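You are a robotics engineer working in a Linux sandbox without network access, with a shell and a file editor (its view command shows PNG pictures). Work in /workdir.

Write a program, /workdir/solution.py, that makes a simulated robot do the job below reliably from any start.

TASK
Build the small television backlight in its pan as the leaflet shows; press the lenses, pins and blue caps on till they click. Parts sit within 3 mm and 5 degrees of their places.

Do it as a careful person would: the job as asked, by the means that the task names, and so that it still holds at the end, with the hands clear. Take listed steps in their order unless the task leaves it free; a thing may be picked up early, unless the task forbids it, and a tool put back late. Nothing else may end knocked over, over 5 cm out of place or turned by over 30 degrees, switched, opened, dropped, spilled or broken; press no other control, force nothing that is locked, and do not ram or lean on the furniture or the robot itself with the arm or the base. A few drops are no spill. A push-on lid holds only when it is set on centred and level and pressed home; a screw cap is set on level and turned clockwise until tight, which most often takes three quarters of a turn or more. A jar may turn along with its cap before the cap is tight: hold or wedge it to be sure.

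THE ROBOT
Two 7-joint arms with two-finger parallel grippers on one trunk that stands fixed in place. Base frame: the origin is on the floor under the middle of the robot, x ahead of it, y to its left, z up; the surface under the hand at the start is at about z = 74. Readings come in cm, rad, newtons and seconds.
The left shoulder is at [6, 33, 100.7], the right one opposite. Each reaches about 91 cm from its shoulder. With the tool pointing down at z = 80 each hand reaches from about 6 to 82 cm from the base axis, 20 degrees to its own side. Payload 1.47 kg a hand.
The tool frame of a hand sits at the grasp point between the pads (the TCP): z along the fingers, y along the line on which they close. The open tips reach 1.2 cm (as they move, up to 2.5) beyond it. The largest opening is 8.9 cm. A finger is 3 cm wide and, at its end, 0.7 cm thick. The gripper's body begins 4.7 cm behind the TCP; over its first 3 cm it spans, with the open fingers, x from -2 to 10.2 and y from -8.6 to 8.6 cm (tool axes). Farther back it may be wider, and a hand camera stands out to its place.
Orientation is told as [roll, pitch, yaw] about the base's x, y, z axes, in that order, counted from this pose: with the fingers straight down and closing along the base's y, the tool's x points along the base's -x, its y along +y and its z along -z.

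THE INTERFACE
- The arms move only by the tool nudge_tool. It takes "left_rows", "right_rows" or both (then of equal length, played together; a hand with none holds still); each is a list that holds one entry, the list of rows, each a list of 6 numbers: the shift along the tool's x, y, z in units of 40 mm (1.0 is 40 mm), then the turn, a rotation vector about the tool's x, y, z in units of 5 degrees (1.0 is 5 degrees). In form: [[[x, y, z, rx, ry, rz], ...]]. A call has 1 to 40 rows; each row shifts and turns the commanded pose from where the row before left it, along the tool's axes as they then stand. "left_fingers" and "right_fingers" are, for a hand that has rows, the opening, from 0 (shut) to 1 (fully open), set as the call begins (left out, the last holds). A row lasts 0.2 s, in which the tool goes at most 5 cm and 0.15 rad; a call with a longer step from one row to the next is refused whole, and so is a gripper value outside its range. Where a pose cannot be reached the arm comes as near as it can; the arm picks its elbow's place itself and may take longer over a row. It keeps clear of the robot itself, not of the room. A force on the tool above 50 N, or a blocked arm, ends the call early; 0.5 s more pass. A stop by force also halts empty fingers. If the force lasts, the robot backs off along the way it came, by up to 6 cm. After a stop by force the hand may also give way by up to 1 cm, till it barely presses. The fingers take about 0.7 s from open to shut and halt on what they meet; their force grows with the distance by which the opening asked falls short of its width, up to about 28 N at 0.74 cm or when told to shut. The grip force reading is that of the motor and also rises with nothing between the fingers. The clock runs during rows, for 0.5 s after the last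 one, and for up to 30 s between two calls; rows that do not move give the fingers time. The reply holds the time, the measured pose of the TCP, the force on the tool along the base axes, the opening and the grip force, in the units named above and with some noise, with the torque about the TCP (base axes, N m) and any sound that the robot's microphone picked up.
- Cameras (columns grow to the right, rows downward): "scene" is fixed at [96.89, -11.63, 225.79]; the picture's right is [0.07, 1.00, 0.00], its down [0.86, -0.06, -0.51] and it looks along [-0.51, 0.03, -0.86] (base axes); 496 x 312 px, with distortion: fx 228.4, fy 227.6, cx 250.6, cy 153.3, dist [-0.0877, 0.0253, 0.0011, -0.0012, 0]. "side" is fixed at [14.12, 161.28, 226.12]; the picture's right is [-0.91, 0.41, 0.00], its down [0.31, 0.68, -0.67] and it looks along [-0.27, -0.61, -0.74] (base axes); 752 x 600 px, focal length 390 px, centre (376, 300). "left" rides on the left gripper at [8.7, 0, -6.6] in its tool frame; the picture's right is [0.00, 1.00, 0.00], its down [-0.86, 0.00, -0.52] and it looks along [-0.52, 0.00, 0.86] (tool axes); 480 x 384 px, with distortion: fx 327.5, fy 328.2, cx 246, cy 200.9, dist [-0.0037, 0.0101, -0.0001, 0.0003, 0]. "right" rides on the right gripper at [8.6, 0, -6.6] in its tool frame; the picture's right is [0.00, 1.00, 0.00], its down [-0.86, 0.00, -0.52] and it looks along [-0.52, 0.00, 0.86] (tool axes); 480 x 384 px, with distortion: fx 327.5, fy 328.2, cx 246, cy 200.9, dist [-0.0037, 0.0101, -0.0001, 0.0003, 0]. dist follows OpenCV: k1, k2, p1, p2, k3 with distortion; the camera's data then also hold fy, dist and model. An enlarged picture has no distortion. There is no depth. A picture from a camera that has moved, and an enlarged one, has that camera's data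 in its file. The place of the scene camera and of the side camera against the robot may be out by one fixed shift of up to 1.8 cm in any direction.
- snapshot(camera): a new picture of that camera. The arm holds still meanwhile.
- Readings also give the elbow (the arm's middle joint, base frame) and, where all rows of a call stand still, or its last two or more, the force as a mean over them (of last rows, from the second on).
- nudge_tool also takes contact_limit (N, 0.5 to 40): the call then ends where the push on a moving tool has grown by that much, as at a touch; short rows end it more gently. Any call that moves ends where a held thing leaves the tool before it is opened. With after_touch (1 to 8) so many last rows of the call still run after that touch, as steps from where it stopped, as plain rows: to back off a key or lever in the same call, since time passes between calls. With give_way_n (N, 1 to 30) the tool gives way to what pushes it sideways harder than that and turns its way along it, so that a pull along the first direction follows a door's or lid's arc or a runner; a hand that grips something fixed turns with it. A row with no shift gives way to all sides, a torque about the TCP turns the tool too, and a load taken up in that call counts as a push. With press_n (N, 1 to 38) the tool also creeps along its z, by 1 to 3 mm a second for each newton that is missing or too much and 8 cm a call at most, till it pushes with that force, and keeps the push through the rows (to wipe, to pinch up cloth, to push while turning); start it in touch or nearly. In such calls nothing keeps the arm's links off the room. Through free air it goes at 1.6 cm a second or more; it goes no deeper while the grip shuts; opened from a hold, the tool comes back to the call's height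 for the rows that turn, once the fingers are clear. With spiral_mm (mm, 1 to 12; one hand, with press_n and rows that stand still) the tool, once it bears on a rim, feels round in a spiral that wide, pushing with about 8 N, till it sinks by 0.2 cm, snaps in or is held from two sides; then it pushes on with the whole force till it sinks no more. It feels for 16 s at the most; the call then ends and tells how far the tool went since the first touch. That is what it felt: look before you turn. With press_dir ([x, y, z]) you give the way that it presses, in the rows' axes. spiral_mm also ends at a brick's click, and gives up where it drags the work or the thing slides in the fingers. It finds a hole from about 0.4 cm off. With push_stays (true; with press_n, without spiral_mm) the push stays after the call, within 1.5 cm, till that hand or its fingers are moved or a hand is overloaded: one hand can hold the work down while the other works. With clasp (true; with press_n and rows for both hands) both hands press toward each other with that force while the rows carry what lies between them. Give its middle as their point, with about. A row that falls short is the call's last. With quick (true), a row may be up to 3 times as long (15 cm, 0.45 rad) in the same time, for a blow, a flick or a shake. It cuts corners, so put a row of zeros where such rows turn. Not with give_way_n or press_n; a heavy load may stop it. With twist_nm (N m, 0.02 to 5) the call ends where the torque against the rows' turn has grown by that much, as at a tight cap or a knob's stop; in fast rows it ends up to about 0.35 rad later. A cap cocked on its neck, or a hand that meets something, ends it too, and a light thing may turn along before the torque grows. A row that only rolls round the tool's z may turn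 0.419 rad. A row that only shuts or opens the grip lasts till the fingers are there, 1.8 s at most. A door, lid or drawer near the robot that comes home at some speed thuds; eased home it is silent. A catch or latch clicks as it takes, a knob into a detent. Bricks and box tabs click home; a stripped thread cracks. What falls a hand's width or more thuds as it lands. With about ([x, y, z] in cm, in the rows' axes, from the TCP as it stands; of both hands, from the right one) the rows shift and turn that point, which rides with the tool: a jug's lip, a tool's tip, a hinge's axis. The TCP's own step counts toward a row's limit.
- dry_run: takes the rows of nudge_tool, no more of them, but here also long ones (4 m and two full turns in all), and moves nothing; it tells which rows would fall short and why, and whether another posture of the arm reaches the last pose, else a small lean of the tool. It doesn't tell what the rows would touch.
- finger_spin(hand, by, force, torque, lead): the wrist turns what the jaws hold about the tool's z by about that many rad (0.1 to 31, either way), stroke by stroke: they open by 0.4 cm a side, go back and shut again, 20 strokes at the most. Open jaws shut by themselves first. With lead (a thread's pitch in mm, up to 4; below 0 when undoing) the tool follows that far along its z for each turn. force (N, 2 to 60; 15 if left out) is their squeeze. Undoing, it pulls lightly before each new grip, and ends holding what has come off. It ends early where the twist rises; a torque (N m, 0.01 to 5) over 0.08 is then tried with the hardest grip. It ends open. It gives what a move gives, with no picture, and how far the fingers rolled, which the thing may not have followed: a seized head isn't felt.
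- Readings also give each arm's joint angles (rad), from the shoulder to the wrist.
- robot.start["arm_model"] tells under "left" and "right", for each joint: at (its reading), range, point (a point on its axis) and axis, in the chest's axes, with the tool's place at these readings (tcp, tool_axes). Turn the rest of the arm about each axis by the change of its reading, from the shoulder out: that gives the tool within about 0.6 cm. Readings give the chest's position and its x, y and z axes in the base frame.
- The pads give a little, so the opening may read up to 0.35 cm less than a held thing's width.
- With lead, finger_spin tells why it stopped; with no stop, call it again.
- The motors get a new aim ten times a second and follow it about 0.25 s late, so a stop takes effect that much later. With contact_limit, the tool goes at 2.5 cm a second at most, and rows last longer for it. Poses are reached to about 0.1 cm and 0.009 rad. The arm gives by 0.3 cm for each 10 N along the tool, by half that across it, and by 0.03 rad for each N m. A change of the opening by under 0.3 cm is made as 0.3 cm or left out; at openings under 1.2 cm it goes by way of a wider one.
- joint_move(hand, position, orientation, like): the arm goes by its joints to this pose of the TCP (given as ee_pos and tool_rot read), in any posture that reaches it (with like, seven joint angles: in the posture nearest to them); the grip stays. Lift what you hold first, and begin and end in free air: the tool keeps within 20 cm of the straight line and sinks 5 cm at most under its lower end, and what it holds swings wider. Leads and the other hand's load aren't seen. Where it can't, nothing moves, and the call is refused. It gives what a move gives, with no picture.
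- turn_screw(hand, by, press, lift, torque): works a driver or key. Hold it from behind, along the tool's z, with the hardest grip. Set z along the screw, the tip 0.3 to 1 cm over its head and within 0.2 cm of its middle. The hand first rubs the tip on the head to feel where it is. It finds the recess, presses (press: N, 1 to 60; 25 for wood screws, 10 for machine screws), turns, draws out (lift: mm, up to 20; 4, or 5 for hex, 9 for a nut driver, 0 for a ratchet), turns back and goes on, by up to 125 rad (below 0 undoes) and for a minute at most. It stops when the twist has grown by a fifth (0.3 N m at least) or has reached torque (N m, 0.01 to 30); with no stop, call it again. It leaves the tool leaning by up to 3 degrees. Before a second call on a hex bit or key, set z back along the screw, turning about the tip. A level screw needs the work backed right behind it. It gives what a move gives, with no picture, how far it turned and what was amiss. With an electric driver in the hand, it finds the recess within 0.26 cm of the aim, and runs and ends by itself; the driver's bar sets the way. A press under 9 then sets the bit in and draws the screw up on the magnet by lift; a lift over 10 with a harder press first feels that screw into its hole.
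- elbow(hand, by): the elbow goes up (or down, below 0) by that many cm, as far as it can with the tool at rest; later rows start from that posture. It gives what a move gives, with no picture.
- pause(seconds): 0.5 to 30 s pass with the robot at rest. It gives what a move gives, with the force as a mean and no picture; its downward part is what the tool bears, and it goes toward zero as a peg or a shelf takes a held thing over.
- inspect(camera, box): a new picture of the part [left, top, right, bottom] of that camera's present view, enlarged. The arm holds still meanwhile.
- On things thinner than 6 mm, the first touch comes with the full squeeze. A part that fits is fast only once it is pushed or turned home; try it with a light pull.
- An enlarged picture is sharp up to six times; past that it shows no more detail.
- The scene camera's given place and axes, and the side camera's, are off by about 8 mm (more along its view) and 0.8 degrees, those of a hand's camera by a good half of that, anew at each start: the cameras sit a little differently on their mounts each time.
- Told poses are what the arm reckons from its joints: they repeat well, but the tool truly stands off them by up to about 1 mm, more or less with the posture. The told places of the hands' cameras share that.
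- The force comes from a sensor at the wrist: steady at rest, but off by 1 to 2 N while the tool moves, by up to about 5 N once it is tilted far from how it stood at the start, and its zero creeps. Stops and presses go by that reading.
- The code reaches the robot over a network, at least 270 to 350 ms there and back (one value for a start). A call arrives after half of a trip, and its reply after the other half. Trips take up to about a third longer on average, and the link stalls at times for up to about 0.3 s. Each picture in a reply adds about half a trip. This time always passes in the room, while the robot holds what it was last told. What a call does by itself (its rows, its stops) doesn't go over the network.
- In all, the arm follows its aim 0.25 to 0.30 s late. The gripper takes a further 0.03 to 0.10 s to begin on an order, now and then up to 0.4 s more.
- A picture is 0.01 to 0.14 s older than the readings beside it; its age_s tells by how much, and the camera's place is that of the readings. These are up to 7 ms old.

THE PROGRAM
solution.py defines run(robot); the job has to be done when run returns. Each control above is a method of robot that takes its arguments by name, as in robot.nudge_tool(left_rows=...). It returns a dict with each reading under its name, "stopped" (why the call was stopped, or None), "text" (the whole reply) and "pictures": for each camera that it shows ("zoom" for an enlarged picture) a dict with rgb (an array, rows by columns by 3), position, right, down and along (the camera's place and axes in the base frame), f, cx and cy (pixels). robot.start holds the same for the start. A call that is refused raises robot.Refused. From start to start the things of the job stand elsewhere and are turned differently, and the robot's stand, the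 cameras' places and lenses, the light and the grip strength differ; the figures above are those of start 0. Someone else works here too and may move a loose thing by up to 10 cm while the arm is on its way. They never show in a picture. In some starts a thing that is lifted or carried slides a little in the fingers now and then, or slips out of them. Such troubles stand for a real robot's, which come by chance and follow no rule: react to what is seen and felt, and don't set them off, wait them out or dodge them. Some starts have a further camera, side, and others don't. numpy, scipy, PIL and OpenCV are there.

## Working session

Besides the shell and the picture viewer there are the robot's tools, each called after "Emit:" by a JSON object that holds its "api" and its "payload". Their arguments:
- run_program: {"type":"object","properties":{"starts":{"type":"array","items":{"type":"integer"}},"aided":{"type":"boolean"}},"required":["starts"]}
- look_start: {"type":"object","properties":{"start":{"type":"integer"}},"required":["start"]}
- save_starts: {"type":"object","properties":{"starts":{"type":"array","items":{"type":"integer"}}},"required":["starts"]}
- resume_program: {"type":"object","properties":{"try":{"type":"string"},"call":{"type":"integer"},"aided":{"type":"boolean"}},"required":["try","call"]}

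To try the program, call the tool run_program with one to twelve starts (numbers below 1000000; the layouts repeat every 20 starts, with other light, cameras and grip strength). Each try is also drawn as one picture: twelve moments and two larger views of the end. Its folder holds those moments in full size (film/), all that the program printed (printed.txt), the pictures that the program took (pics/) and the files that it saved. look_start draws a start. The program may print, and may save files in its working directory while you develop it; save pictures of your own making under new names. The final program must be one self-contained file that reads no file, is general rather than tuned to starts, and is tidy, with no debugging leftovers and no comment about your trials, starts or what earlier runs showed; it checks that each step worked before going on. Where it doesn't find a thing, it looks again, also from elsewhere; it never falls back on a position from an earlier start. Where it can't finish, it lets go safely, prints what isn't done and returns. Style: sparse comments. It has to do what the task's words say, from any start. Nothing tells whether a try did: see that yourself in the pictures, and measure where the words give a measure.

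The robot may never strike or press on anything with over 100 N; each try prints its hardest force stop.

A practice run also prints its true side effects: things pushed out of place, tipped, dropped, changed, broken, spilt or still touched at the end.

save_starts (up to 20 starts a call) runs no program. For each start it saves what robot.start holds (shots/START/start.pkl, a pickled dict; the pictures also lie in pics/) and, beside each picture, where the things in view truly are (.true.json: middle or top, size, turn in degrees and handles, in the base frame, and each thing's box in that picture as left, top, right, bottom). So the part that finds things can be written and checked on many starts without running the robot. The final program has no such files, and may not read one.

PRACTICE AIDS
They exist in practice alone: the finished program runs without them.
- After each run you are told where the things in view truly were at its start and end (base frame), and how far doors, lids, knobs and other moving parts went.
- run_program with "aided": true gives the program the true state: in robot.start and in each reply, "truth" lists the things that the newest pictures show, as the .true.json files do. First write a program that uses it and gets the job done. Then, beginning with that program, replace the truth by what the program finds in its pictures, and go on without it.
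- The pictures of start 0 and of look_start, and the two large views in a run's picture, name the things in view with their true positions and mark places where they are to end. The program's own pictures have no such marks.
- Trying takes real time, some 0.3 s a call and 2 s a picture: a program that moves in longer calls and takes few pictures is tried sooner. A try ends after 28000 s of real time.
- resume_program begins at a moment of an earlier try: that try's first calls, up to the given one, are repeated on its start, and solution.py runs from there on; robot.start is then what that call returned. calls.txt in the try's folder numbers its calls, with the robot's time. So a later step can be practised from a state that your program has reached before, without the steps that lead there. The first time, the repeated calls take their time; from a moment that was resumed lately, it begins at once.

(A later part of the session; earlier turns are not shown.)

```bash
cd /workdir && cat src/26_survey.py src/28_bench.py
```

```text
def plan_views(views, step, z, blur=0.0):
    """Each view laid flat at height z: its colours, where it has any, and where it looks the most steeply."""
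    points = grid(step, z)
    layers, slants = [], []
    for view in views:
        uv = view.project(points)
        valid = view.holds(uv, 1) & ((points - view.pose.p) @ view.pose.axis > 5)
        valid = cv2.erode(valid.astype(np.uint8), np.ones((5, 5), np.uint8)) > 0
        layers.append((view.sample(uv, blur), valid))
        slants.append(np.where(valid, np.linalg.norm((points - view.pose.p)[..., :2], axis=-1), 1e3))
    steepest = np.argmin(slants, axis=0)
    return [(image, valid, valid & (steepest == k)) for k, (image, valid) in enumerate(layers)]


def peaks(score, radius, count, floor):
    score = score.astype(np.float32)
    top = (score >= cv2.dilate(score, np.ones((2 * radius + 1,) * 2, np.uint8))) & (score > floor)
    return sorted(map(tuple, np.argwhere(top)), key=lambda k: -score[k])[:count]


def outlines(views, kind, table, count, hue=(0.5, 0.35, 0.15), step=0.2):
    """Places and turns at which the kind's outline shows best in this hue."""
    z = table + kind.level
    slope = np.zeros(grid(step, z).shape[:2] + (2,), np.float32)
    for image, _, mine in plan_views(views, step, z, 0.8):
        grey = image @ np.float32(hue)
        slope[mine] = np.stack([cv2.Sobel(grey, cv2.CV_32F, *d, scale=0.25) for d in ((0, 1), (1, 0))], -1)[mine]
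    slope /= np.sqrt(np.sum(slope ** 2, -1, keepdims=True) + 8.0 ** 2)
    ways = [np.maximum(slope @ np.float32([np.cos(a), np.sin(a)]), 0) ** 4 for a in np.arange(24) * np.pi / 12]
    ways += [np.maximum(ways[k], ways[(k + 12) % 24]) for k in range(24)]
    pad, (nx, ny) = int(16 / step), slope.shape[:2]
    ways = [np.pad(cv2.blur(cv2.dilate(w, np.ones((3, 3), np.uint8)), (3, 3)), pad) for w in ways]
    rows = kind.shape.edges(1e3 * UP)
    rows = rows[::max(1, len(rows) // 90)]
    best, turns = np.zeros((nx, ny), np.float32), np.zeros((nx, ny))
    for yaw in np.arange(0, kind.period, 3.0):
        cells = np.round(rows[:, :3] @ rot_z(yaw).T / step).astype(int) + pad
        bins = np.round((np.degrees(np.arctan2(rows[:, 4], rows[:, 3])) + yaw + np.where(rows[:, 6] < 0, -90, 90)) / 15)
        score = np.zeros((nx, ny), np.float32)
        for (i, j, _), k in zip(cells, bins.astype(int) % 24 + 24 * (rows[:, 6] == 0)):
            score += ways[k][i:i + nx, j:j + ny]
        turns[score > best] = yaw
        best = np.maximum(best, score)
    return [lying(*(AREA[0] + step * np.array(k)), table, turns[k]) for k in peaks(best / len(rows), 4, count, 0.2)]


def showing(views, kind, pose, count=4):
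    """The views that show the most of a thing, the nearest first."""
    corners = pose(np.vstack([kind.hull, kind.middle]))
    shares = [np.mean(v.holds(v.project(corners))) for v in views]
    order = sorted(range(len(views)), key=lambda k: norm(views[k].pose.p - pose.p) - 20 * shares[k])
    return [views[k] for k in order if shares[k] > 0.3][:count]


def find_large(views, kind, table, taken=()):
    """The best fit of a large kind, away from the places that others have taken."""
    found = []
    for guess in [g for g in outlines(views, kind, table, 16) if all(norm(flat(g.p - p)) > 6 for p in taken)][:6]:
        for base in (2.0, 0.0) if kind is DIFFUSER else (0.0,):
            near = showing(views, kind, guess.shifted(base * UP))
            if near:
                p = near[0].at_height(near[0].project(guess.p + kind.level * UP), table + kind.level - (kind is DIFFUSER) * (2 - base))
                found.append(fit(near, kind.shape, Pose(flat(p) + (table + base) * UP, guess.R),
                                 (0.5, 0.5, 0.1, 0.4, 0.4, 2.5), (0.9, 0.35, 0.15)))
    return sorted([pose for pose in found if pose.score > 0.5 and pose.seen > 0.4], key=lambda pose: -pose.score)[:1]


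YELLOW, BLUE, WHITE, ON_WOOD = vec(0.5, 0.5, -1.0), vec(-1.0, 0.0, 1.0), vec(0.55, 0.0, 0.45), vec(-0.2, 0.0, 1.0)


def spots(view, hue, radius, z, floor, spare=0, skip=None):
    """Pixels that stand out in this hue against a ring round them, of which so many twelfths may be alike."""
    scale = view.f[0] / norm(view.at_height(view.c, z) - view.pose.p)
    shrink = min(1.0, 10.0 / (radius * scale))
    image = cv2.resize(view.rgb, None, fx=shrink, fy=shrink, interpolation=cv2.INTER_AREA)
    r = radius * scale * shrink
    field = cv2.GaussianBlur(np.log(image.astype(np.float32) + 10) @ np.float32(hue), (0, 0), 0.12 * r)
    pad, (h, w) = int(r) + 1, field.shape
    if skip is not None and not skip.all():
        skip = cv2.resize(skip.astype(np.uint8), (w, h)) > 0
        field[skip] = np.median(field[~skip])
    wide = np.pad(field, pad, mode="edge")
    offsets = [np.round(pad + r * vec(np.cos(a), np.sin(a))).astype(int) for a in np.arange(12) * np.pi / 6]
    excess = field - np.sort([wide[i:i + h, j:j + w] for i, j in offsets], axis=0)[-1 - spare]
    score = cv2.GaussianBlur(np.maximum(excess, 0), (0, 0), 0.15 * r)
    found = [((vec(j, i) + 0.5) / shrink - 0.5, float(score[i, j])) for i, j in peaks(score, int(0.4 * r), 60, floor)]
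    return [(uv, strength) for uv, strength in found if view.holds(uv, 2)]


def clutter(view, radius):
    """How much edges, however faint, run all ways within this many pixels."""
    grey = cv2.GaussianBlur(np.log(view.rgb.astype(np.float32) + 30).mean(2), (0, 0), 0.7)
    x, y = [cv2.Sobel(grey, cv2.CV_32F, *d) for d in ((1, 0), (0, 1))]
    size = np.hypot(x, y)
    weight = (cv2.dilate(view.hidden, np.ones((3, 3), np.uint8)) == 0) / (size ** 2 + (3 * np.median(size) + 0.01) ** 2)
    xx, xy, yy = [cv2.GaussianBlur(a * weight, (0, 0), 0.55 * radius) for a in (x * x, x * y, y * y)]
    return ((xx + yy) / 2 - np.hypot((xx - yy) / 2, xy)).astype(np.float32)


def tint(views, points, hue):
    """The mean hue at each of the points, over the views that show it."""
    total, count = 0, 0
    for view in views:
        uv = view.project(points)
        total = total + np.log(view.sample(uv[None], 0.5)[0] + 10) @ hue * view.holds(uv)
        count = count + view.holds(uv)
    return np.where(count > 0, total / np.maximum(count, 1), np.nan)


def lit(views, pose):
    """How many of a strip's two LEDs stand out in yellow."""
    yellow = tint(views, pose([(u + d, 0, 0.25) for u in (-2.7, 2.7) for d in (0, -0.7, 0.7)]), YELLOW).reshape(2, 3)
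    return int(np.sum(yellow[:, 0] - np.fmax(yellow[:, 1], yellow[:, 2]) > 0.2))


def shows_back(views, pose):
    """Whether a plain cream band lies here, unlike the ground on either side of it."""
    rows = [pose([(u, v, 0.16) for u in np.arange(-4, 4.1, 0.2)]) for v in (0, -0.6, 0.6, -1.35, 1.35)]
    bands = [tint(views, points, YELLOW) for points in rows]
    own, seen = np.fmax(bands[1], bands[2]), np.isfinite(bands[0] + bands[1] + bands[2])
    if seen.sum() < 23 or np.sum(bands[0] - own > 0.2) > 1 or not -0.1 < np.median(own[seen]) < 0.3:
        return False
    steps = [np.nanmedian(np.r_[bands[0] - side, 0]) for side in bands[3:]]
    return np.nanmedian(tint(views, rows[0], WHITE)) > 4.9 and all(step > 0.05 or step < -0.15 for step in steps)


def led_pairs(views, table):
    guesses = []
    for view in views:
        leds = [(view.at_height(uv, table + 1.0), s) for uv, s in spots(view, YELLOW, 0.55, table + 1.0, 0.15, 1)]
        for k, (a, first) in enumerate(leds):
            for b, second in leds[:k]:
                if 4.2 < norm(b - a) < 6.2:
                    guess = Pose((a + b) / 2, rot_z(heading(b - a)))
                    guess.score, guess.view = min(first, second), view
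                    guesses.append(guess)
    return distinct(guesses, 0.6, 8)


def find_strips(views, table):
    guesses = led_pairs(views, table)
    for guess in outlines(views, STRIP, table, 12):
        guess = guess.shifted(STRIP.level * UP)
        guesses += [guess] if showing(views, STRIP, guess) else []
    found = []
    for guess in guesses:
        near = showing(views, STRIP, guess, 3) or [guess.view]
        source, fits = getattr(guess, "view", near[0]), []
        for z in (0.0, 0.7, 1.5):
            p = source.at_height(source.project(guess.p), table + z + 0.2) - 0.2 * UP
            pose = fit(near, STRIP.shape, Pose(p, guess.R), (0.3, 0.3, 0.4, 10, 10, 3), (0.7, 0.35, 0.2, 0.12))
            pose.lit = lit(near, pose)
            if pose.lit and pose.p[2] > table - 0.4 and pose.score > 0.7 - 0.2 * pose.lit:
                pose.score += 0.3 * (pose.lit - 2)
                fits.append(pose)
        found += fits
    sure = distinct([pose for pose in found if pose.lit == 2], 1.0, 15)
    return distinct(sure + [p for p in found if all(norm(flat(p.p - q.p)) > 2.2 for q in sure)], 1.0, 15)


def find_overturned_strips(views, table):
    found = []
    for guess in outlines(views, STRIP, table, 10, 4 * YELLOW) + outlines(views, STRIP, table, 10):
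        near = showing(views, STRIP, guess, 3)
        for z in (0.1, 0.8, 1.7) if near else ():
            p = near[0].at_height(near[0].project(guess.p + STRIP.level * UP), table + z + 0.2) - 0.2 * UP
            pose = fit(near, STRIP_BACK, Pose(p, guess.R), (0.4, 0.4, 0.4, 10, 10, 3), (0.8, 0.35, 0.2, 0.12))
            if pose.score > 0.58 and pose.p[2] > table - 0.4 and shows_back(near, pose):
                found.append(overturned(pose))
    return distinct(found, 2.5)


def overturned(pose, over=OVERTURN):
    other = pose @ over
    other.score = pose.score
    return other


def find_covered_strips(views, table, heights):
    """Strips of which only a part shows between other things."""
    open_views = [copy.copy(view) for view in views]
    for view in open_views:
        view.hidden = view.hidden | heights.shade(view, table)
    found = []
    for guess in outlines(views, STRIP, table, 60):
        near = showing(open_views, STRIP, guess, 3)
        if near and np.mean(heights.at(guess(STRIP.solid)) > table + 0.05) < 0.75:
            pose = fit(near, STRIP.shape, guess, (0.5, 0.5, 0.05, 1, 1, 3), (0.9, 0.35, 0.15))
            middle, sides = [pose([(u, v, 0.16) for u in np.arange(-5, 5, 0.3) for v in (-half, half)]) for half in (0.55, 1.3)]
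            steps = tint(near, middle, WHITE) - tint(near, sides, WHITE)
            cream = (steps > 0.25) & (tint(near, middle, YELLOW) > -0.1)
            if pose.score > 0.55 and cream.sum() > max(12, 0.8 * np.isfinite(steps).sum()):
                found.append(pose)
    return distinct(found, 2.0)


def distinct(poses, apart, turned=180):
    kept = []
    for pose in sorted(poses, key=lambda p: -p.score):
        if all(norm(flat(pose.p - q.p)) > apart or abs(wrap(pose.yaw - q.yaw, 180)) > turned for q in kept):
            kept.append(pose)
    return kept


def bare_bench(views, table):
    """Where some view shows the bench's own colour, which has less red than anything that stands on it."""
    bare = np.zeros(grid(2 * CELL, table).shape[:2], bool)
    for image, valid, _ in plan_views(views, 2 * CELL, table, 1.0):
        red = np.log((image[..., 0] + 10) / (image[..., 1] + 10))
        if valid.any():
            bare |= valid & (red < np.percentile(red[valid], 15) + 0.11) & (image[..., 1] > 35)
    return cv2.resize(bare.astype(np.uint8), None, fx=2, fy=2, interpolation=cv2.INTER_NEAREST)


def stances(kind):
    """Turns from which to start the fit of a round part."""
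    leans = {PIN: (0, 40, 75, 106, 180), LENS: (0, 25, 55, 90, 125, 155, 180), CAP: (0, 90, 180)}[kind]
    return [rot_z(az) @ rot_y(lean) for lean in leans for az in (range(0, 360, 30) if lean % 180 else (0,))]


def resting(kind, rot, point, z):
    """The pose with the part's middle over the point and its lowest spot at height z."""
    r, h = exposed(kind, rot).shape.r, exposed(kind, rot).shape.z
    low = np.min(h * rot[2, 2] - r * np.sqrt(max(0.0, 1 - rot[2, 2] ** 2)))
    return Pose(vec(*(point - rot @ kind.middle)[:2], z - low), rot)


def silhouette(view, kind, pose):
    mask = np.zeros(view.rgb.shape[:2], np.uint8)
    rings = [view.project(pose(ring(0, 0, z, r)[:, :3])) for r, z in zip(kind.shape.r, kind.shape.z)]
    for a, b in zip(rings, rings[1:]):
        cv2.fillConvexPoly(mask, cv2.convexHull(np.round(np.clip(8 * np.vstack([a, b]), -3e4, 3e4)).astype(np.int32)), 1, shift=3)
    return mask


def overlap(views, kind, pose):
    """How well the part's silhouette matches a patch of its own colour; white in the shade shows by its want of blue."""
    shares = []
    for view in views:
        inside = silhouette(view, exposed(kind, pose.R), pose)
        reach = int(0.4 * view.f[0] / norm(pose.p - view.pose.p)) + 1
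        about = cv2.dilate(inside, np.ones((2 * reach + 1,) * 2, np.uint8)) > view.hidden
        inside = inside[about] > 0
        if inside.sum() > 20 and (~inside).sum() > 20:
            values = np.log(view.rgb[about] + 10.0) @ np.transpose([BLUE] if kind is CAP else [WHITE, -BLUE, ON_WOOD])
            own, other = np.percentile(values[inside], 60, axis=0), np.median(values[~inside], axis=0)
            telling = own[0] > 0.35 if kind is CAP else np.array([True, True, other[1] > 0.35])
            patch = (values > other + np.maximum(0.4 * (own - other), 0.08)) & telling
            shares.append(np.max(patch[inside].sum(0) / (inside.sum() + patch[~inside].sum(0))))
    return float(np.mean(shares)) if shares else 0.0


def likeness(views, kind, pose):
    """How sure a fit of a round part is; a clear lens on a white ground shows by its edges alone."""
    patch = overlap(views, kind, pose)
    if kind is not LENS:
        return float(np.sqrt(pose.score * patch))
    edges = 0.2 + 0.85 * pose.all_round
    return edges if pale(views, pose(kind.middle)) else float(np.sqrt(edges * min(edges, patch)))


def unlikely(heights, middle):
    """By how much less a round part is believed in here: astride an edge, on a ledge or inside a fitted one."""
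    astride = np.ptp(heights.at(middle + disc(0.4, 0.0))) > 0.7
    perched = np.mean(heights.at(middle + disc(1.0, 0.0)) < middle[2] - 2.2) > 0.1
    inside = any(t.kind.round and t.seat is not None and norm(t.middle - middle) < 1.0 for t in heights.things)
    return 0.08 * (astride or perched) + 0.5 * inside


def pale(views, point):
    """Whether the spot is about as bright as the brightest round it, as a hole or the bench is not."""
    inside, outside = [tint(views, point + ring(0, 0, 0, r)[:, :3], WHITE) for r in (0.6, 1.25)]
    return np.nanmedian(np.r_[inside, -9]) > np.nanpercentile(np.r_[outside, -9], 70) - 0.3


def fit_round(views, kind, point, base, known=None):
    """The best pose of a round part that the first view shows at this point, resting at about this height."""
    uv, fits = views[0].project(point), []
    for rot in stances(kind):
        shown = exposed(kind, rot)
        pose = resting(kind, rot, point, base)
        pose = resting(kind, rot, views[0].at_height(uv, pose(shown.middle)[2]), base)
        lean = 0.5 if abs(rot[2, 2]) > 0.99 else 8.0
        fits.append(fit(views[:2], shown.shape, pose, (0.2, 0.2, 0.1, lean, lean, 10), (0.45, 0.2), 120))
    fits = sorted(fits[1:-1], key=lambda f: -f.score * f.seen ** 0.5)[:5] + [fits[0], fits[-1]] + ([] if known is None else [known])
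    fits = [fit(views, exposed(kind, f.R).shape, f, (0.1, 0.1, 0.1, 3, 3, 5), (0.2, 0.1), 120) for f in fits]
    for pose in fits:
        pose.score = likeness(views, kind, pose)
    return max(fits, key=lambda f: f.score)


def sighted(view, uv, heights, table):
    """The middles that a round part may have if it shows at this pixel and rests on what is known to stand there."""
    ray = view.at_height(np.tile(uv, (40, 1)), table + 0.6 + np.linspace(3.9, 0, 40)[:, None])
    borne = np.r_[False, ray[:-1, 2] - 0.6 <= heights.at(ray[:-1]), True]
    return ray[borne[1:] & ~borne[:-1]]


def round_guesses(views, kind, heights, table, shaded):
    """Spots that have a round kind's size and hue, the clearest first; shaded leaves out what is known."""
    guesses = []
    hue, radius = (BLUE, 1.15) if kind is CAP else (WHITE, 1.5)
    wood = heights.only(BOARD, REST)
    for view in views:
        skip = (view.hidden > 0) | (shaded and heights.shade(view, table))
        found = [(spot, not shaded) for spot in spots(view, hue, radius, table + 0.6, 0.14, 3, skip)]
        if kind is not CAP and wood.shade(view, table).any():
            found += [(spot, True) for spot in spots(view, ON_WOOD, radius, table + 1.4, 0.17, 3, ~wood.shade(view, table))]
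        for (uv, strength), raised in found:
            places = sighted(view, uv, heights, table) if raised else [view.at_height(uv, table + 0.6)]
            guess = Pose(places[-1])
            guess.score, guess.view, guess.places = strength, view, places
            guesses.append(guess)
    return distinct(guesses, 0.8)


def faint_spots(views, heights, table):
    """Where edges on a white part belong to nothing that is known; only a close look can tell what lies there."""
    points = grid(0.2, 0.0)
    points[..., 2] = heights.at(points) + 0.5
    white = heights.only(PAN, REFLECTOR, DIFFUSER)
    total = count = 0
    for view in views:
        uv = view.project(points)
        field = clutter(heights.without_edges(view), 0.9 * view.f[0] / (view.pose.p[2] - table))
        seen = view.holds(uv, 6) & (unit(points - view.pose.p) @ view.pose.axis > 0.6)
        total = total + seen * cv2.remap(field, np.clip(uv, 0, 2000).astype(np.float32), None, cv2.INTER_LINEAR)
        count = count + seen
    score = total / (count + 0.5) * (white.at(points) > table)
    guesses = []
    for k in peaks(score, 5, 12, 0.04):
        guess = Pose(points[k] - 0.5 * UP)
        guess.score = 0.42 + 1.2 * min(float(score[k]), 0.16)
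        guesses += [guess] if pale(views, points[k]) else []
    return guesses


def find_on_stands(views, board):
    """The lenses that sit on their stands on the peg board."""
    found = []
    for u, v in STANDS + [(2.0, -2.5), (2.0, 2.5)]:
        guess = Pose(board((u, v, 1.4)))
        near = showing(views, LENS, guess, 3)
        pose = fit(near, LENS.shape, guess, (0.2, 0.2, 0.05, 0, 0, 0), (0.35, 0.15)) if near else None
        if pose and overlap(near, LENS, pose) > 0.5:
            found.append(pose)
    return found
COUNTS = {PAN: 1, BOARD: 1, REST: 1, DIFFUSER: 1, FRAME: 1, REFLECTOR: 1, STRIP: 3, LENS: 6, PIN: 2, CAP: 4}


def distance(pose, point):
    return 0.0 if point is None else norm(flat(pose.p - point))


class Bench:
    """What is known of the work top and of the things on it."""

    def __init__(self, table):
        self.table = table
        self.things, self.doubtful, self.last_seen = [], [], {}
        self.bare, self.covered = np.zeros((2,) + grid(CELL, 0).shape[:2], np.uint8)
        self.level = np.full(self.bare.shape, table, np.float32)
        self.ground = self.level

    def all(self, kind):
        return [t for t in self.things if t.kind is kind]

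    def loose(self, kind):
        return [t for t in self.all(kind) if t.seat is None]

    def missing(self, kind):
        return COUNTS[kind] - len(self.all(kind))

    @property
    def pan(self):
        return self.all(PAN)[0]

    def move_pan(self, pose):
        self.pan.pose = pose
        for thing in self.things:
            if thing.seat is not None:
                thing.pose = pose @ thing.seat

    def heights(self, *without):
        return Heights(self.ground, [t for t in self.things if t not in without])

    @property
    def known(self):
        return self.bare | swell(self.covered, 1.2)

    @property
    def top(self):
        """Where there is bench to bear a thing."""
        return self.bare | (1 - swell(1 - swell(self.bare | self.covered, 1.0), 1.0)) & self.known

    def chart(self, views):
        """Takes whatever is neither bare bench nor a known thing, and lies behind the front edge, as an obstacle."""
        self.bare |= bare_bench(views, self.table)
        self.covered |= Heights(self.level, self.things).z > self.table
        known = self.known
        strange = (1 - known) & np.maximum.accumulate(known, axis=0)
        strange = swell(1 - swell(1 - strange, 1.3), 1.3)
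        depth = cv2.distanceTransform(strange, cv2.DIST_L2, 3) * CELL
        self.ground = self.level + strange * np.minimum(1.5 + 2.5 * depth, 12.0)

    def add(self, kind, poses):
        for pose in sorted(poses, key=lambda p: -p.score):
            thing = Thing(kind, pose)
            others = [t.middle for t in self.things if t.kind is kind or t.kind.round and kind.round]
            if kind is STRIP:
                others += [t.pose((u, 0, 0)) for t in self.all(kind) if t.seat is not None
                           and abs(wrap(t.pose.yaw - pose.yaw, 180)) < 10 for u in np.arange(-6.0, 6.1)]
            if self.missing(kind) > 0 and all(norm(flat(thing.middle - p)) > 0.9 for p in others):
                self.things.append(thing)
                if kind is DIFFUSER and pose.p[2] > self.table + 1 and not self.all(BLOCK):
                    self.things.append(Thing(BLOCK, pose))

    def pinning(self, thing):
        """The loose frame, if it lies on the strip or against it."""
        frames = self.loose(FRAME) if thing.kind is STRIP else []
        return next((t for t in frames if Heights(self.level, [t]).gap(thing.pose(STRIP.solid)) < -0.4), None)

    def forget(self, thing):
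        """Gives up a thing that isn't at its place; what shows there counts for less from now on."""
        self.things.remove(thing)
        self.last_seen[thing.kind] = thing.middle if thing.measured or thing.lost_at is None else thing.lost_at
        if not thing.measured:
            self.doubtful.append((thing.kind, thing.middle))

    def failures(self, kind, point, within=1.5):
        return sum(k is kind and norm(flat(point - p)) < within for k, p in self.doubtful)

    def find(self, views, kind, thorough=False, about=None, floor=0.5):
        """Adds the things of a kind that the views show; thorough also looks on and under other things."""
        if self.missing(kind) <= 0:
            return
        if kind.round:
            if kind is LENS and self.all(BOARD):
                self.add(kind, find_on_stands(views, self.all(BOARD)[0].pose))
            found = self.find_round(views, kind, True, about) if self.missing(kind) > 0 else []
            if thorough and sum(pose.score > 0.68 for pose in found) < self.missing(kind):
                found += self.find_round(views, kind, False, about)
            self.add(kind, [pose for pose in found if pose.score + 0.005 * distance(pose, about) > floor])
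        elif kind is STRIP:
            for search in (find_strips, find_overturned_strips, functools.partial(find_covered_strips, heights=self.heights())):
                if self.missing(kind) > 0:
                    self.add(kind, [pose for pose in search(views, self.table) if self.failures(kind, pose.p, 4.0) < 2])
        else:
            taken = [t.pose.p for t in self.things if COUNTS.get(t.kind) == 1 and not (thorough and t.kind is PAN)]
            self.add(kind, find_large(views, kind, self.table, [] if thorough else taken))

    def find_round(self, views, kind, shaded, about):
        heights = Heights(self.level, self.things)
        placed = [t.middle for t in self.things if t.kind.round and (t.kind is kind or t.kind is not LENS or t.seat is None)]
        known, strange = self.known, self.ground > self.level

        def likely(guess):
            round_it = cells(guess(ring(0, 0, 0, 1.6)[:, :3]))
            return known[round_it].mean() > 0.4 and strange[round_it].mean() < 0.2 and all(norm(flat(guess.p - p)) > 0.9 for p in placed)

        guesses = filter(likely, round_guesses(views, kind, heights, self.table, shaded))
        found = list(filter(likely, faint_spots(views, heights, self.table))) if kind is not CAP and not shaded else []
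        cleared = functools.lru_cache(None)(lambda view: heights.without_edges(view) if kind is LENS else view)
        for guess in sorted(guesses, key=lambda g: -g.score / (8 + distance(g, about)))[:10 if shaded else 20]:
            near = [guess.view] + [v for v in showing(views, kind, guess, 3) if v is not guess.view][:2]
            fits = [fit_round([cleared(view) for view in near], kind, p, p[2] - 0.6) for p in guess.places]
            for pose in fits:
                pose.score -= unlikely(heights, pose(kind.middle))
            found.append(max(fits, key=lambda pose: pose.score))
        for pose in found:
            pose.score -= 0.1 * self.failures(kind, pose(kind.middle)) + 0.005 * distance(pose, about)
        return found
```

```bash
cd /workdir && cat src/30_hand.py src/42_measure.py
```

```text
OPEN = 8.9


def tip_at(width):
    """How far the fingertips stand beyond the TCP at this opening."""
    return -2.85 + np.sqrt(5.4 ** 2 - (width / 2 - 0.95) ** 2)


def hand_boxes(width):
    """The hand as boxes (low corner, high corner) in tool axes, the two finger plates first."""
    h, tip = width / 2, tip_at(width)
    halves = [((-1.5, h, tip - 4.0), (1.5, h + 0.76, tip)),
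              ((-1.0, h, tip - 4.5), (1.0, h + 1.3, tip - 1.1)),
              ((-1.6, h, tip - 5.5), (1.6, h + 2.4, tip - 3.2)),
              ((-1.8, h, -5.5), (1.8, 5.5 + 0.35 * width, tip - 5.2))]
    boxes = [box for a, b in halves for box in ((a, b), ((a[0], -b[1], a[2]), (b[0], -a[1], b[2])))]
    boxes += [((-2.2, -6.0, -8.0), (2.2, 6.0, -4.7)), ((2.2, -4.6, -10.0), (10.4, 4.6, -4.7)),
              ((-4.0, -5.5, -24.0), (4.0, 5.5, -8.0))]
    return [(np.array(a, float), np.array(b, float)) for a, b in boxes]


@functools.lru_cache(None)
def hand_points(shut, wide):
    """Points on the hand while it closes from wide to shut: those near the fingertips, and the others."""
    boxes = hand_boxes(wide)
    tip = (tip_at(shut) + tip_at(wide)) / 2
    near = np.vstack([box_points(vec(-1.5, shut / 2 + 0.13, tip - 2.5), vec(1.5, wide / 2 + 0.76, tip), 0.22),
                      box_points(boxes[2][0] + (0, 0.76, 1.4), boxes[2][1], 0.3),
                      box_points(vec(-0.4, wide / 2 + 0.76, tip - 1.1), vec(0.4, wide / 2 + 1.2, tip - 0.75), 0.3)])
    return np.vstack([near, near * vec(1, -1, 1)]), np.vstack([box_points(a, b, 1.1) for a, b in boxes[4:]])


def open_fingers():
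    h, tip = 4.44, 1.27
    one = np.vstack([line((1.5, h + 0.753, tip - 1.7), (1.5, h + 0.753, tip - 0.4), -1, step=0.16),
                     line((1.4, h + 0.62, tip - 0.12), (1.4, h + 0.28, tip - 0.12), -1, step=0.06),
                     line((0.9, h + 0.046, tip - 0.12), (-0.9, h + 0.046, tip - 0.12), -1, step=0.18),
                     line((-1.45, h - 0.007, tip - 0.7), (-1.45, h - 0.007, tip - 2.8), -1, step=0.2)])
    return Shape(one, one * vec(1, -1, 1, 1, -1, 1, -1, 1, 1, 1))


def attitude(rot):
    """The (az, tilt, roll) that aim turns into these axes."""
    az, tilt, roll = Rotation.from_matrix(rot @ np.diag([1.0, -1.0, -1.0])).as_euler("ZYX", degrees=True)
    return vec(az, -tilt, roll)


class Setback(Exception):
    """A step didn't work; the part is taken up afresh."""


class Cramped(Setback):
    """The fingers can't get at the part as it lies."""


class Lost(Setback):
    """The part has to be looked for."""

    def __init__(self, thing, why):
        super().__init__(why)
        self.thing = thing


class Arm:
    def __init__(self, robot, side):
        self.robot, self.side = robot, side
        self.sign = 1 if side == "left" else -1
        self.shoulder = vec(*robot.start["chest position"]) + robot.start["arm_model"][side]["point"][0]
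        self.clicked = self.dropped = False
        self.read(robot.start)
        self.goal = self.at
        self.asked = OPEN
        self.lens = View(robot.start["pictures"][side])
        self.mount = self.at.inv() @ self.lens.told
        self.fix, self.calibrated = Pose(), False
        self.load = self.hold = self.grasp = self.origin = None
        self.unreached = []

    def read(self, reply):
        value = lambda name: np.array(reply[f"{self.side}_{name}"], float)
        rot = Rotation.from_euler("xyz", value("tool_rot")).as_matrix() @ np.diag([-1.0, 1.0, -1.0])
        self.at = Pose(value("ee_pos"), rot)
        self.width, self.force, self.joints = float(value("grip_width")), value("force"), value("joint angles")
        self.reply = reply
        self.dropped |= "left the tool" in (reply.get("stopped") or "")
        self.clicked |= any(row.startswith("heard") and ("snap" in row or "click" in row) for row in reply["text"].splitlines())

    @property
    def eye(self):
        return self.mount @ self.fix

    def bearing(self, p):
        return heading(p - self.shoulder)

    def posture(self, p, rot):
        """For many tool poses, with the elbow up: the reach to spare, the wrist's place, its bend and its twist."""
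        z, dot = rot[:, :, 2], lambda a, b: np.sum(a * b, axis=1, keepdims=True)
        hub = p - 24.68 * z
        fore = unit(hub - self.shoulder)
        for k in range(3):
            ahead = unit(fore - dot(fore, z) * z)
            d = hub - 7.6 * ahead - self.shoulder
            span = np.sqrt(dot(d, d))
            slack = 64.89 - span[:, 0] if k == 0 else slack
            along = np.clip((span ** 2 + 29.76 ** 2 - 35.12 ** 2) / (2 * span), -29.76, 29.76)
            fore = unit(d - along * d / span - np.sqrt(29.76 ** 2 - along ** 2) * unit(UP - d * d[:, 2:] / span ** 2))
        bend = np.degrees(np.arccos(np.clip(dot(fore, z)[:, 0], -1, 1)))
        twist = np.degrees(np.arctan2(dot(ahead, rot[:, :, 1]), dot(ahead, rot[:, :, 0]))[:, 0])
        return slack, self.shoulder + d, bend, twist

    def strain(self, p, rot):
        """How awkward each of these tool poses is; infinite where the arm can't take it."""
        slack, _, bend, twist = self.posture(p, rot)
        cost = (twist / 110) ** 4 + 0.4 * np.maximum(4 - slack, 0) + 0.08 * np.maximum(22 - bend, 0)
        for pose in self.unreached:
            cost += 8 * np.exp(-np.linalg.norm(p - pose.p, axis=1) / 25 - np.linalg.norm(rot - pose.R, axis=(1, 2)) ** 2)
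        return np.where((slack > 0.8) & (np.abs(twist) < 145), cost, np.inf)

    def clearance(self, heights, tool, shut, wide):
        """By how much the hand stands clear above everything at this pose."""
        near, far = hand_points(round(shut, 1), round(wide, 1))
        gap = heights.gap(tool(near))
        if gap < -2.5:
            return gap
        _, wrists, bend, _ = self.posture(tool.p[None], tool.R[None])
        if bend[0] < 35:
            wrists = np.vstack([wrists, tool((-7.6, 0, -24.68))])
        wrist = np.vstack(wrists[:, None] + disc(5.0, -5.5)[::151])
        return min(gap, heights.gap(tool(far), True) - 0.3, heights.gap(wrist, True) - 1.0)

    def play(self, poses, width=None, rest=0, **options):
        """Runs the tool through the poses, one a row; returns whether it got to the end."""
        if width is not None:
            self.asked = width
            options[f"{self.side}_fingers"] = float(np.clip(width / OPEN, 0, 1))
        poses = list(poses) + [poses[-1] if poses else self.goal] * rest
        for k in range(0, len(poses), 40):
            part = poses[k:k + 40]
            steps = [a.inv() @ b for a, b in zip([self.goal] + part, part)]
            rows = [np.r_[step.p / 4, np.degrees(rotvec_of(step.R)) / 5].tolist() for step in steps]
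            self.read(self.robot.nudge_tool(**{f"{self.side}_rows": [rows]}, **options))
            self.goal = part[-1]
            if self.reply["stopped"] or "press_n" in options or "out of reach" in self.reply["text"]:
                self.goal = self.at
                return False
        if norm(self.at.p - self.goal.p) > 0.3 and norm(self.force) < 3.5:
            self.goal = self.at
        return True

    def path(self, start, end, step=4.0, pivot=None):
        """Poses from start to end; the pivot (tool axes) goes straight and the wrist turns its safe way round."""
        pivot = vec(0, 0, 2.5) if pivot is None else pivot
        a, b = attitude(start.R), attitude(end.R)
        for angles, pose in ((a, start), (b, end)):
            bearing = self.bearing(pose.p)
            angles[0] = bearing + wrap(angles[0] - bearing)
        p, q = start(pivot), end(pivot)
        n = int(max(1, np.ceil(norm(q - p) / step), np.ceil(np.abs(b - a).sum() / 7.5)))
        rots = [(t, aim(*(a + t * (b - a)))) for t in np.arange(1, n + 1) / n]
        return [Pose(p + t * (q - p) - rot @ pivot, rot) for t, rot in rots]

    def move(self, *poses, step=4.0, pivot=None, **options):
        ends = (self.goal,) + poses
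        return self.play([p for a, b in zip(ends, poses) for p in self.path(a, b, step, pivot)], **options)

    def settle(self, pose, points, tolerance):
        """Takes out what the arm falls short of the pose by, as felt at these points of the tool."""
        point = points.mean(0)
        for gain in (0.9, 0.7, 0.5, 0.5):
            miss, twist = pose(point) - self.at(point), rotvec_of(pose.R @ self.at.R.T)
            misses = np.abs(pose(points) - self.at(points)).max(0)
            if norm(miss) > 1.0 or norm(misses[:2]) < tolerance and misses[2] < 0.15:
                break
            rot = turn(gain * twist) @ self.goal.R
            self.play([Pose(self.goal(point) + gain * miss - rot @ point, rot)])

    def lower(self, depth, step, limit, sway=0.0):
        """Goes down, circling by the sway, till the depth or a touch; returns whether it touched."""
        n = max(1, int(np.ceil(depth / step)))
        start = self.goal
        rows = [start.shifted(rot_z(50 * k) @ EX * sway * min(1, k / 3, (n - k) / 3) - depth * k / n * UP) for k in range(1, n + 1)]
        return not self.play(rows, contact_limit=limit)

    @property
    def down(self):
        """The way to push for an upright force; its slant makes up for the one at which the arm gives."""
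        return unit(-UP - 0.36 * unit(flat(self.at.p - self.shoulder)))

    def press(self, force, rows, poses=(), **options):
        self.play(poses, rest=rows, press_n=force, press_dir=(self.down @ self.goal.R).tolist(), **options)

    def circle(self, radius):
        """Circles ever wider under a light push, so that a peg and its hole find each other."""
        start = self.goal
        self.press(2.5, 2, [start.shifted(rot_z(60 * k) @ EX * radius * min(1, k / 14, (24 - k) / 3)) for k in range(1, 25)])

    def click(self):
        self.press(30, 5)
        print("      pressed", self.force, self.at.p)  # DEV
        self.press(1.5, 4)

    def rise(self, height, step=1.0):
        self.move(self.goal.shifted(height * UP), step=step)

    def grip(self, width):
        self.play([], width=width, rest=3 + int(abs(width - self.width) / 2.5))

    def take(self, thing, grasp):
        self.load, self.hold, self.grasp = thing, self.at.inv() @ thing.pose, grasp
        self.origin, self.held_width, self.dropped = self.at, self.width, False

    def release(self, spare):
        self.load = None
        self.grip(self.width + spare)

    def check_load(self):
        if self.load and (self.dropped or self.width < min(self.held_width, self.grasp.width) - 0.45):
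            thing, self.load = self.load, None
            thing.pose = self.at @ self.hold
            raise Lost(thing, "it slipped out of the fingers")

    def is_at(self, pose):
        return norm(self.at.p - pose.p) < 0.7 and norm(rotvec_of(self.at.R @ pose.R.T)) < 0.05

    def unwind(self, pose):
        """Goes to the pose by the joints, with the elbow up and the wrist untwisted."""
        bearing = self.bearing(pose.p)
        twist = wrap(attitude(pose.R)[0] - bearing)
        like = [-self.sign * np.radians(bearing), 0.2, 0.0, 2.0, 0.0, 0.8, self.sign * np.radians(twist)]
        rpy = Rotation.from_matrix(pose.R @ np.diag([-1.0, 1.0, -1.0])).as_euler("xyz")
        self.read(self.robot.joint_move(hand=self.side, position=pose.p.tolist(), orientation=rpy.tolist(),
                                        like=[float(v) for v in like]))
        self.goal = self.at

    def picture(self, points=None, margin=0.0):
        """A new view, enlarged about the points if there are any."""
        if points is None:
            pic = self.robot.snapshot(camera=self.side)["pictures"][self.side]
        else:
            lens = self.lens
            q = (self.at @ self.eye).inv()(np.reshape(points, (-1, 3)))
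            uv, pad = lens.pixels(q), margin * lens.f[0] / max(q[:, 2].min(), 5)
            size = lens.size * np.clip(np.max((np.ptp(uv, axis=0) + 2 * pad) / lens.size), 1 / 6, 1)
            low = np.clip((uv.min(0) + uv.max(0) - size) / 2, 0, lens.size - size)
            box = [int(round(v)) for v in (*low, *(low + size))]
            pic = self.robot.inspect(camera=self.side, box=box)["pictures"]["zoom"]
        view = View(pic, self.fix)
        view.tool = view.told @ self.mount.inv()
        self.mask(view)
        return view

    def mask(self, view):
        view.hidden[:] = 0
        for low, high in hand_boxes(self.width)[:8]:
            view.cover((view.pose @ self.eye.inv())(box_points(low - 0.02, high + 0.02, 9.0)))

    def calibrate(self, views):
        """Finds how the camera truly sits from the outline of the open fingers in these views."""
        fingers = open_fingers()
        for view in views:
            view.hidden[:] = 0
        scene = lambda x: [(v, (self.mount @ Pose().stepped(x)).inv(), fingers) for v in views[:4]]
        x, traces = align(scene, [0.35, 0.35, 0.7, 0.008, 0.008, 0.008], (1.8, 0.4, 0.15, 0.1), 3000)
        score = support(traces)[0]
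        if score > 0.55:
            self.fix, self.calibrated = Pose().stepped(x), True
        for view in views:
            view.pose = view.told @ self.fix
            self.mask(view)

    def facing(self, point, az, tilt, distance, low=0.0):
        """The tool pose from which the camera sees the point at this distance, low degrees under its middle."""
        rot = aim(az, tilt)
        ray = self.eye.R @ vec(0, np.sin(np.radians(low)), np.cos(np.radians(low)))
        return Pose(point - rot @ (self.eye.p + distance * ray), rot)
def has_hole(views, pose):
    """Whether the end of a cap that shows best is its open one, and which end that is (0 or 1)."""
    ends = [(view, end) for view in views for end in (0, 1)]
    view, end = max(ends, key=lambda e: (2 * e[1] - 1) * pose.axis @ unit(e[0].pose.p - pose.p))
    inner, outer = [tint([view], pose(ring(0, 0, 1.19 * end, r)[:, :3]), vec(0.2, 0.4, 0.4)) for r in (0.17, 0.48)]
    return np.isfinite(inner + outer).any() and np.nanmedian(outer) - np.nanmean(inner) > 0.15, end


def remeasure(thing, heights, doubt=0.0):
    """The thing's pose in its close views, or None if it isn't where it was; doubt lets a poorer match pass."""
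    kind, views, pose = thing.kind, thing.views, thing.pose
    if kind.round:
        return remeasure_round(views, kind, pose, heights, doubt)
    if kind is STRIP:
        return remeasure_strip(views, pose, heights)
    found = fit(views, kind.shape, pose, (0.5, 0.5, 0.1, 0.5, 0.5, 2), (1.0, 0.4, 0.15, 0.1))
    print("      large", round(found.score, 2), found.p, angle(found.axis, UP))  # DEV
    found = levelled(views, kind, kind.shape, found, heights)
    return found if found.score > 0.45 else None


def bearing_height(heights, kind, pose):
    """The height of what a round part rests on."""
    points = pose(exposed(kind, pose.R).solid[::9])
    levels = np.percentile(heights.at(points), (25, 50, 75), method="nearest")
    return float(min(levels, key=lambda z: abs(z - points[:, 2].min())))


def remeasure_round(views, kind, pose, heights, doubt):
    middle = pose(exposed(kind, pose.R).middle)
    for view in views:
        view.hidden |= heights.shade(view, middle[2] + 0.45)
    shown = lambda view: np.mean(view.holds(view.project(pose(kind.solid[::9]))))
    views = [view for view in sorted(views[::-1], key=lambda v: -round(shown(v), 1)) if shown(view) > 0.4] or views
    views = [heights.without_edges(view) if kind is LENS else view for view in views]
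    found = None
    for shift in np.vstack([np.zeros(3), ring(0, 0, 0, 0.7, n=6)[:, :3], ring(0, 0, 0, 1.5, n=8)[:, :3]]):
        if found is None or found.score < (0.62 if norm(shift) < 1 else 0.52):
            other = fit_round(views, kind, middle + shift, bearing_height(heights, kind, pose.shifted(shift)), pose)
            other.score -= unlikely(heights, other(kind.middle)) * (kind is LENS)
            found = other if found is None or other.score > found.score else found
    lean = min(RESTS[kind], key=lambda rest: abs(rest[0] - angle(found.axis, UP)))[0]
    rested = resting(kind, rot_z(heading(found.axis)) @ rot_y(lean), found(kind.middle), bearing_height(heights, kind, found))
    rested = fit(views, exposed(kind, rested.R).shape, rested, (0.1, 0.1, 0.03, 0, 0, 5), (0.2, 0.1), 120)
    rested.score = likeness(views, kind, rested) - unlikely(heights, rested(kind.middle)) * (kind is LENS)
    print("      round", round(found.score, 2), round(angle(found.axis, UP)), round(rested.score, 2), found(kind.middle), rested(kind.middle))  # DEV
    found = rested if rested.score > found.score - 0.04 else found
    if found.score < (0.5 - 0.4 * doubt if kind is LENS else 0.48 - doubt):
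        return None
    if kind is CAP:
        hole, end = has_hole(views, found)
        if hole == bool(end):
            return overturned(found, Pose(1.19 * UP, rot_x(180)))
    return found


def remeasure_strip(views, pose, heights):
    for view in views:
        view.hidden |= heights.shade(view, pose(STRIP.hull)[:, 2].max() + 0.2)
    pose = pose if pose.axis[2] > 0 else overturned(pose)
    starts = [pose] + [Pose(pose.p + dz * UP, aim_strip(pose) @ rot_x(roll)) for dz in (-0.6, 0, 0.6) for roll in (-25, 0, 25)]
    starts += [pose @ Pose(u * EX) for u in (-1.2, 1.2)]
    fits = [fit(views, STRIP_FRONT, start, (0.3, 0.3, 0.3, 7, 7, 2), (0.6, 0.3, 0.15, 0.08), 300) for start in starts]
    found = max(fits, key=lambda f: f.score + 0.1 * lit(views, f))
    print("      strip", round(found.score, 2), lit(views, found), found.p, angle(found.axis, UP))  # DEV
    if shows_back(views, found):
        found = fit(views, STRIP_BACK, found, (0.1, 0.1, 0.2, 5, 2, 1), (0.3, 0.15, 0.08), 300)
        print("      back", round(found.score, 2), found.p, angle(found.axis, UP))  # DEV
        return grounded(overturned(levelled(views, STRIP, STRIP_BACK, found, heights, 0.14)), heights) if found.score > 0.5 else None
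    found = levelled(views, STRIP, STRIP_FRONT, found, heights)
    return grounded(found, heights) if found.score > (0.72, 0.5, 0.35)[lit(views, found)] else None


def grounded(pose, heights):
    """A strip's pose, lowered a little so that it bears on what is under it."""
    points = pose(STRIP.outside)
    gaps = points[:, 2] - heights.at(points)
    gaps = np.sort(gaps[gaps > -0.35])
    if len(gaps) > 50 and gaps[4] < 0.45:
        print("      grounded", round(gaps[4], 2))  # DEV
        pose.p[2] -= max(gaps[4], min(0.0, points[:, 2].min() - heights.z.min()))
    return pose


def levelled(views, kind, shape, pose, heights, gap=0.0):
    """The pose lying level, this gap over what is under it, if that suits the views about as well."""
    bases = set(gap + np.percentile(heights.at(pose(kind.underside)), (20, 60, 94), method="nearest"))
    fits = [fit(views, shape, lying(*pose.p[:2], z, pose.yaw), (0.2, 0.2, 0, 0, 0, 1), (0.5, 0.2, 0.08), 300)
            for z in bases if abs(z - pose.p[2]) < 0.7]
    best = max(fits, key=lambda f: f.score, default=pose)
    print("      level", round(best.score, 2), best.p)  # DEV
    if best.score > pose.score - 0.08:
        return best
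    if angle(pose.axis, UP) < 4 and abs(best.p[2] - pose.p[2]) < 0.25:
        pose.p[2], pose.R = best.p[2], rot_z(pose.yaw)
    return pose


def aim_strip(pose):
    """The strip's axes without its roll about its length."""
    along = pose.R[:, 0]
    return rot_z(heading(along)) @ rot_y(angle(along, UP) - 90)


def landmarks(bench):
    """The edges by which the pan is placed, as far as it is built."""
    fitted = lambda kind: [t for t in bench.all(kind) if t.seat is not None]
    if fitted(FRAME):
        return Shape(moved(FRAME.shape.rows, fitted(FRAME)[0].seat))
    if fitted(DIFFUSER):
        return Shape(moved(DIFFUSER.shape.rows, fitted(DIFFUSER)[0].seat))
    if fitted(REFLECTOR):
        return Shape(loop(oblong(11.27, 7.27), RIM), *[ring(u, v, SOCKET, 0.21, -1, 16) for u, v in SOCKETS])
    covered = [t.seat.p[0] for t in fitted(STRIP)]
    return Shape(RIM_EDGES, BED_EDGES[[all(abs(u - c) > 1.2 for c in covered) for u in BED_EDGES[:, 0]]])


def shroud(view, kind, pose):
    """Leaves out of the view what the part hides."""
    bars = [((-11.4, v - 0.8), (11.4, v + 0.8)) for v in (-6.6, 6.6)] + [((u - 0.8, -7.4), (u + 0.8, 7.4)) for u in (-10.6, 10.6)]
    plates = [((-11.1, -7.1), (11.1, 7.1)), ((-13.3, -1.2), (13.3, 1.2))]
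    low, high = kind.hull.min(0), kind.hull.max(0)
    for a, b in {FRAME: bars, DIFFUSER: plates}.get(kind, [(low[:2], high[:2])]):
        points = pose(box_points(vec(*a, low[2]), vec(*b, high[2]), 1.0))
        ahead = points[(points - view.pose.p) @ view.pose.axis > 1.0]
        if len(ahead):
            view.cover(ahead)


def measure_hold(view, kind, hold):
    """How the part sits in the hand: as it was taken, unless another pose suits the view clearly better."""
    wide = {LENS: (0.3, 0.04, 0.05, 0, 0, 0), STRIP: (0.4, 0.15, 0.4, 4, 8, 3)}.get(kind, (0.3, 0.04, 0.3, 1, 10, 1) if kind.round else (0.4, 0.3, 0.3, 3, 3, 2))
    held = kind.shape
    if kind is STRIP:
        held = STRIP_FRONT if (view.tool @ hold).axis[2] > 0 else Shape(moved(STRIP_BACK.rows, OVERTURN))
    elif kind in (LENS, CAP):
        held = Shape(held.edges((view.tool @ hold).inv()(view.pose.p)))
    loose = fit([view], held, hold, wide, (0.7, 0.35, 0.15, 0.07), axes=view.tool)
    level = Pose(view.tool.p)
    start = level.inv() @ view.tool @ hold
    firm = fit([view], held, start, (0.1, 0.1, 0, 0, 0, 0 if kind.round else 1), (0.3, 0.15, 0.07), axes=level)
    print("      hold firm %.2f" % firm.score, firm.p - start.p, round(wrap(firm.yaw - start.yaw), 2), "loose %.2f" % loose.score, view.tool.R @ (loose.p - hold.p), np.degrees(rotvec_of(loose.R @ hold.R.T)))  # DEV
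    return loose if loose.score > firm.score + 0.09 else view.tool.inv() @ level @ firm


def measure_pan(views, bench, turning=1.0):
    leeway = (0.3, 0.3, 0.05, 0.1 * turning, 0.1 * turning, turning)
    return fit(views, landmarks(bench), bench.pan.pose, leeway, (0.9, 0.4, 0.2, 0.1))


def measure_seat(view, bench, kind, seat):
    """The seat as placed by what lies right at it."""
    if kind is LENS:
        strip = min((t.seat for t in bench.all(STRIP)), key=lambda s: norm(s.p - (bench.pan.pose.inv() @ seat).p))
        marks = moved(STRIP.shape.rows, seat.inv() @ bench.pan.pose @ strip)
        marks = np.vstack([marks[np.abs(marks[:, 1]) < 3], ring(0, 0, 0.1, 0.245, 0, 30)])
    elif kind is PIN:
        marks = ring(0, 0, 0, 0.21, -1, 24)
    else:
        return seat
    found = fit([view], Shape(marks), seat, (0.08, 0.08, 0, 0, 0, 0), (0.25, 0.1))
    print("      seat %.2f" % found.score, found.p - seat.p)  # DEV
    return found if found.score > 0.4 else seat
```

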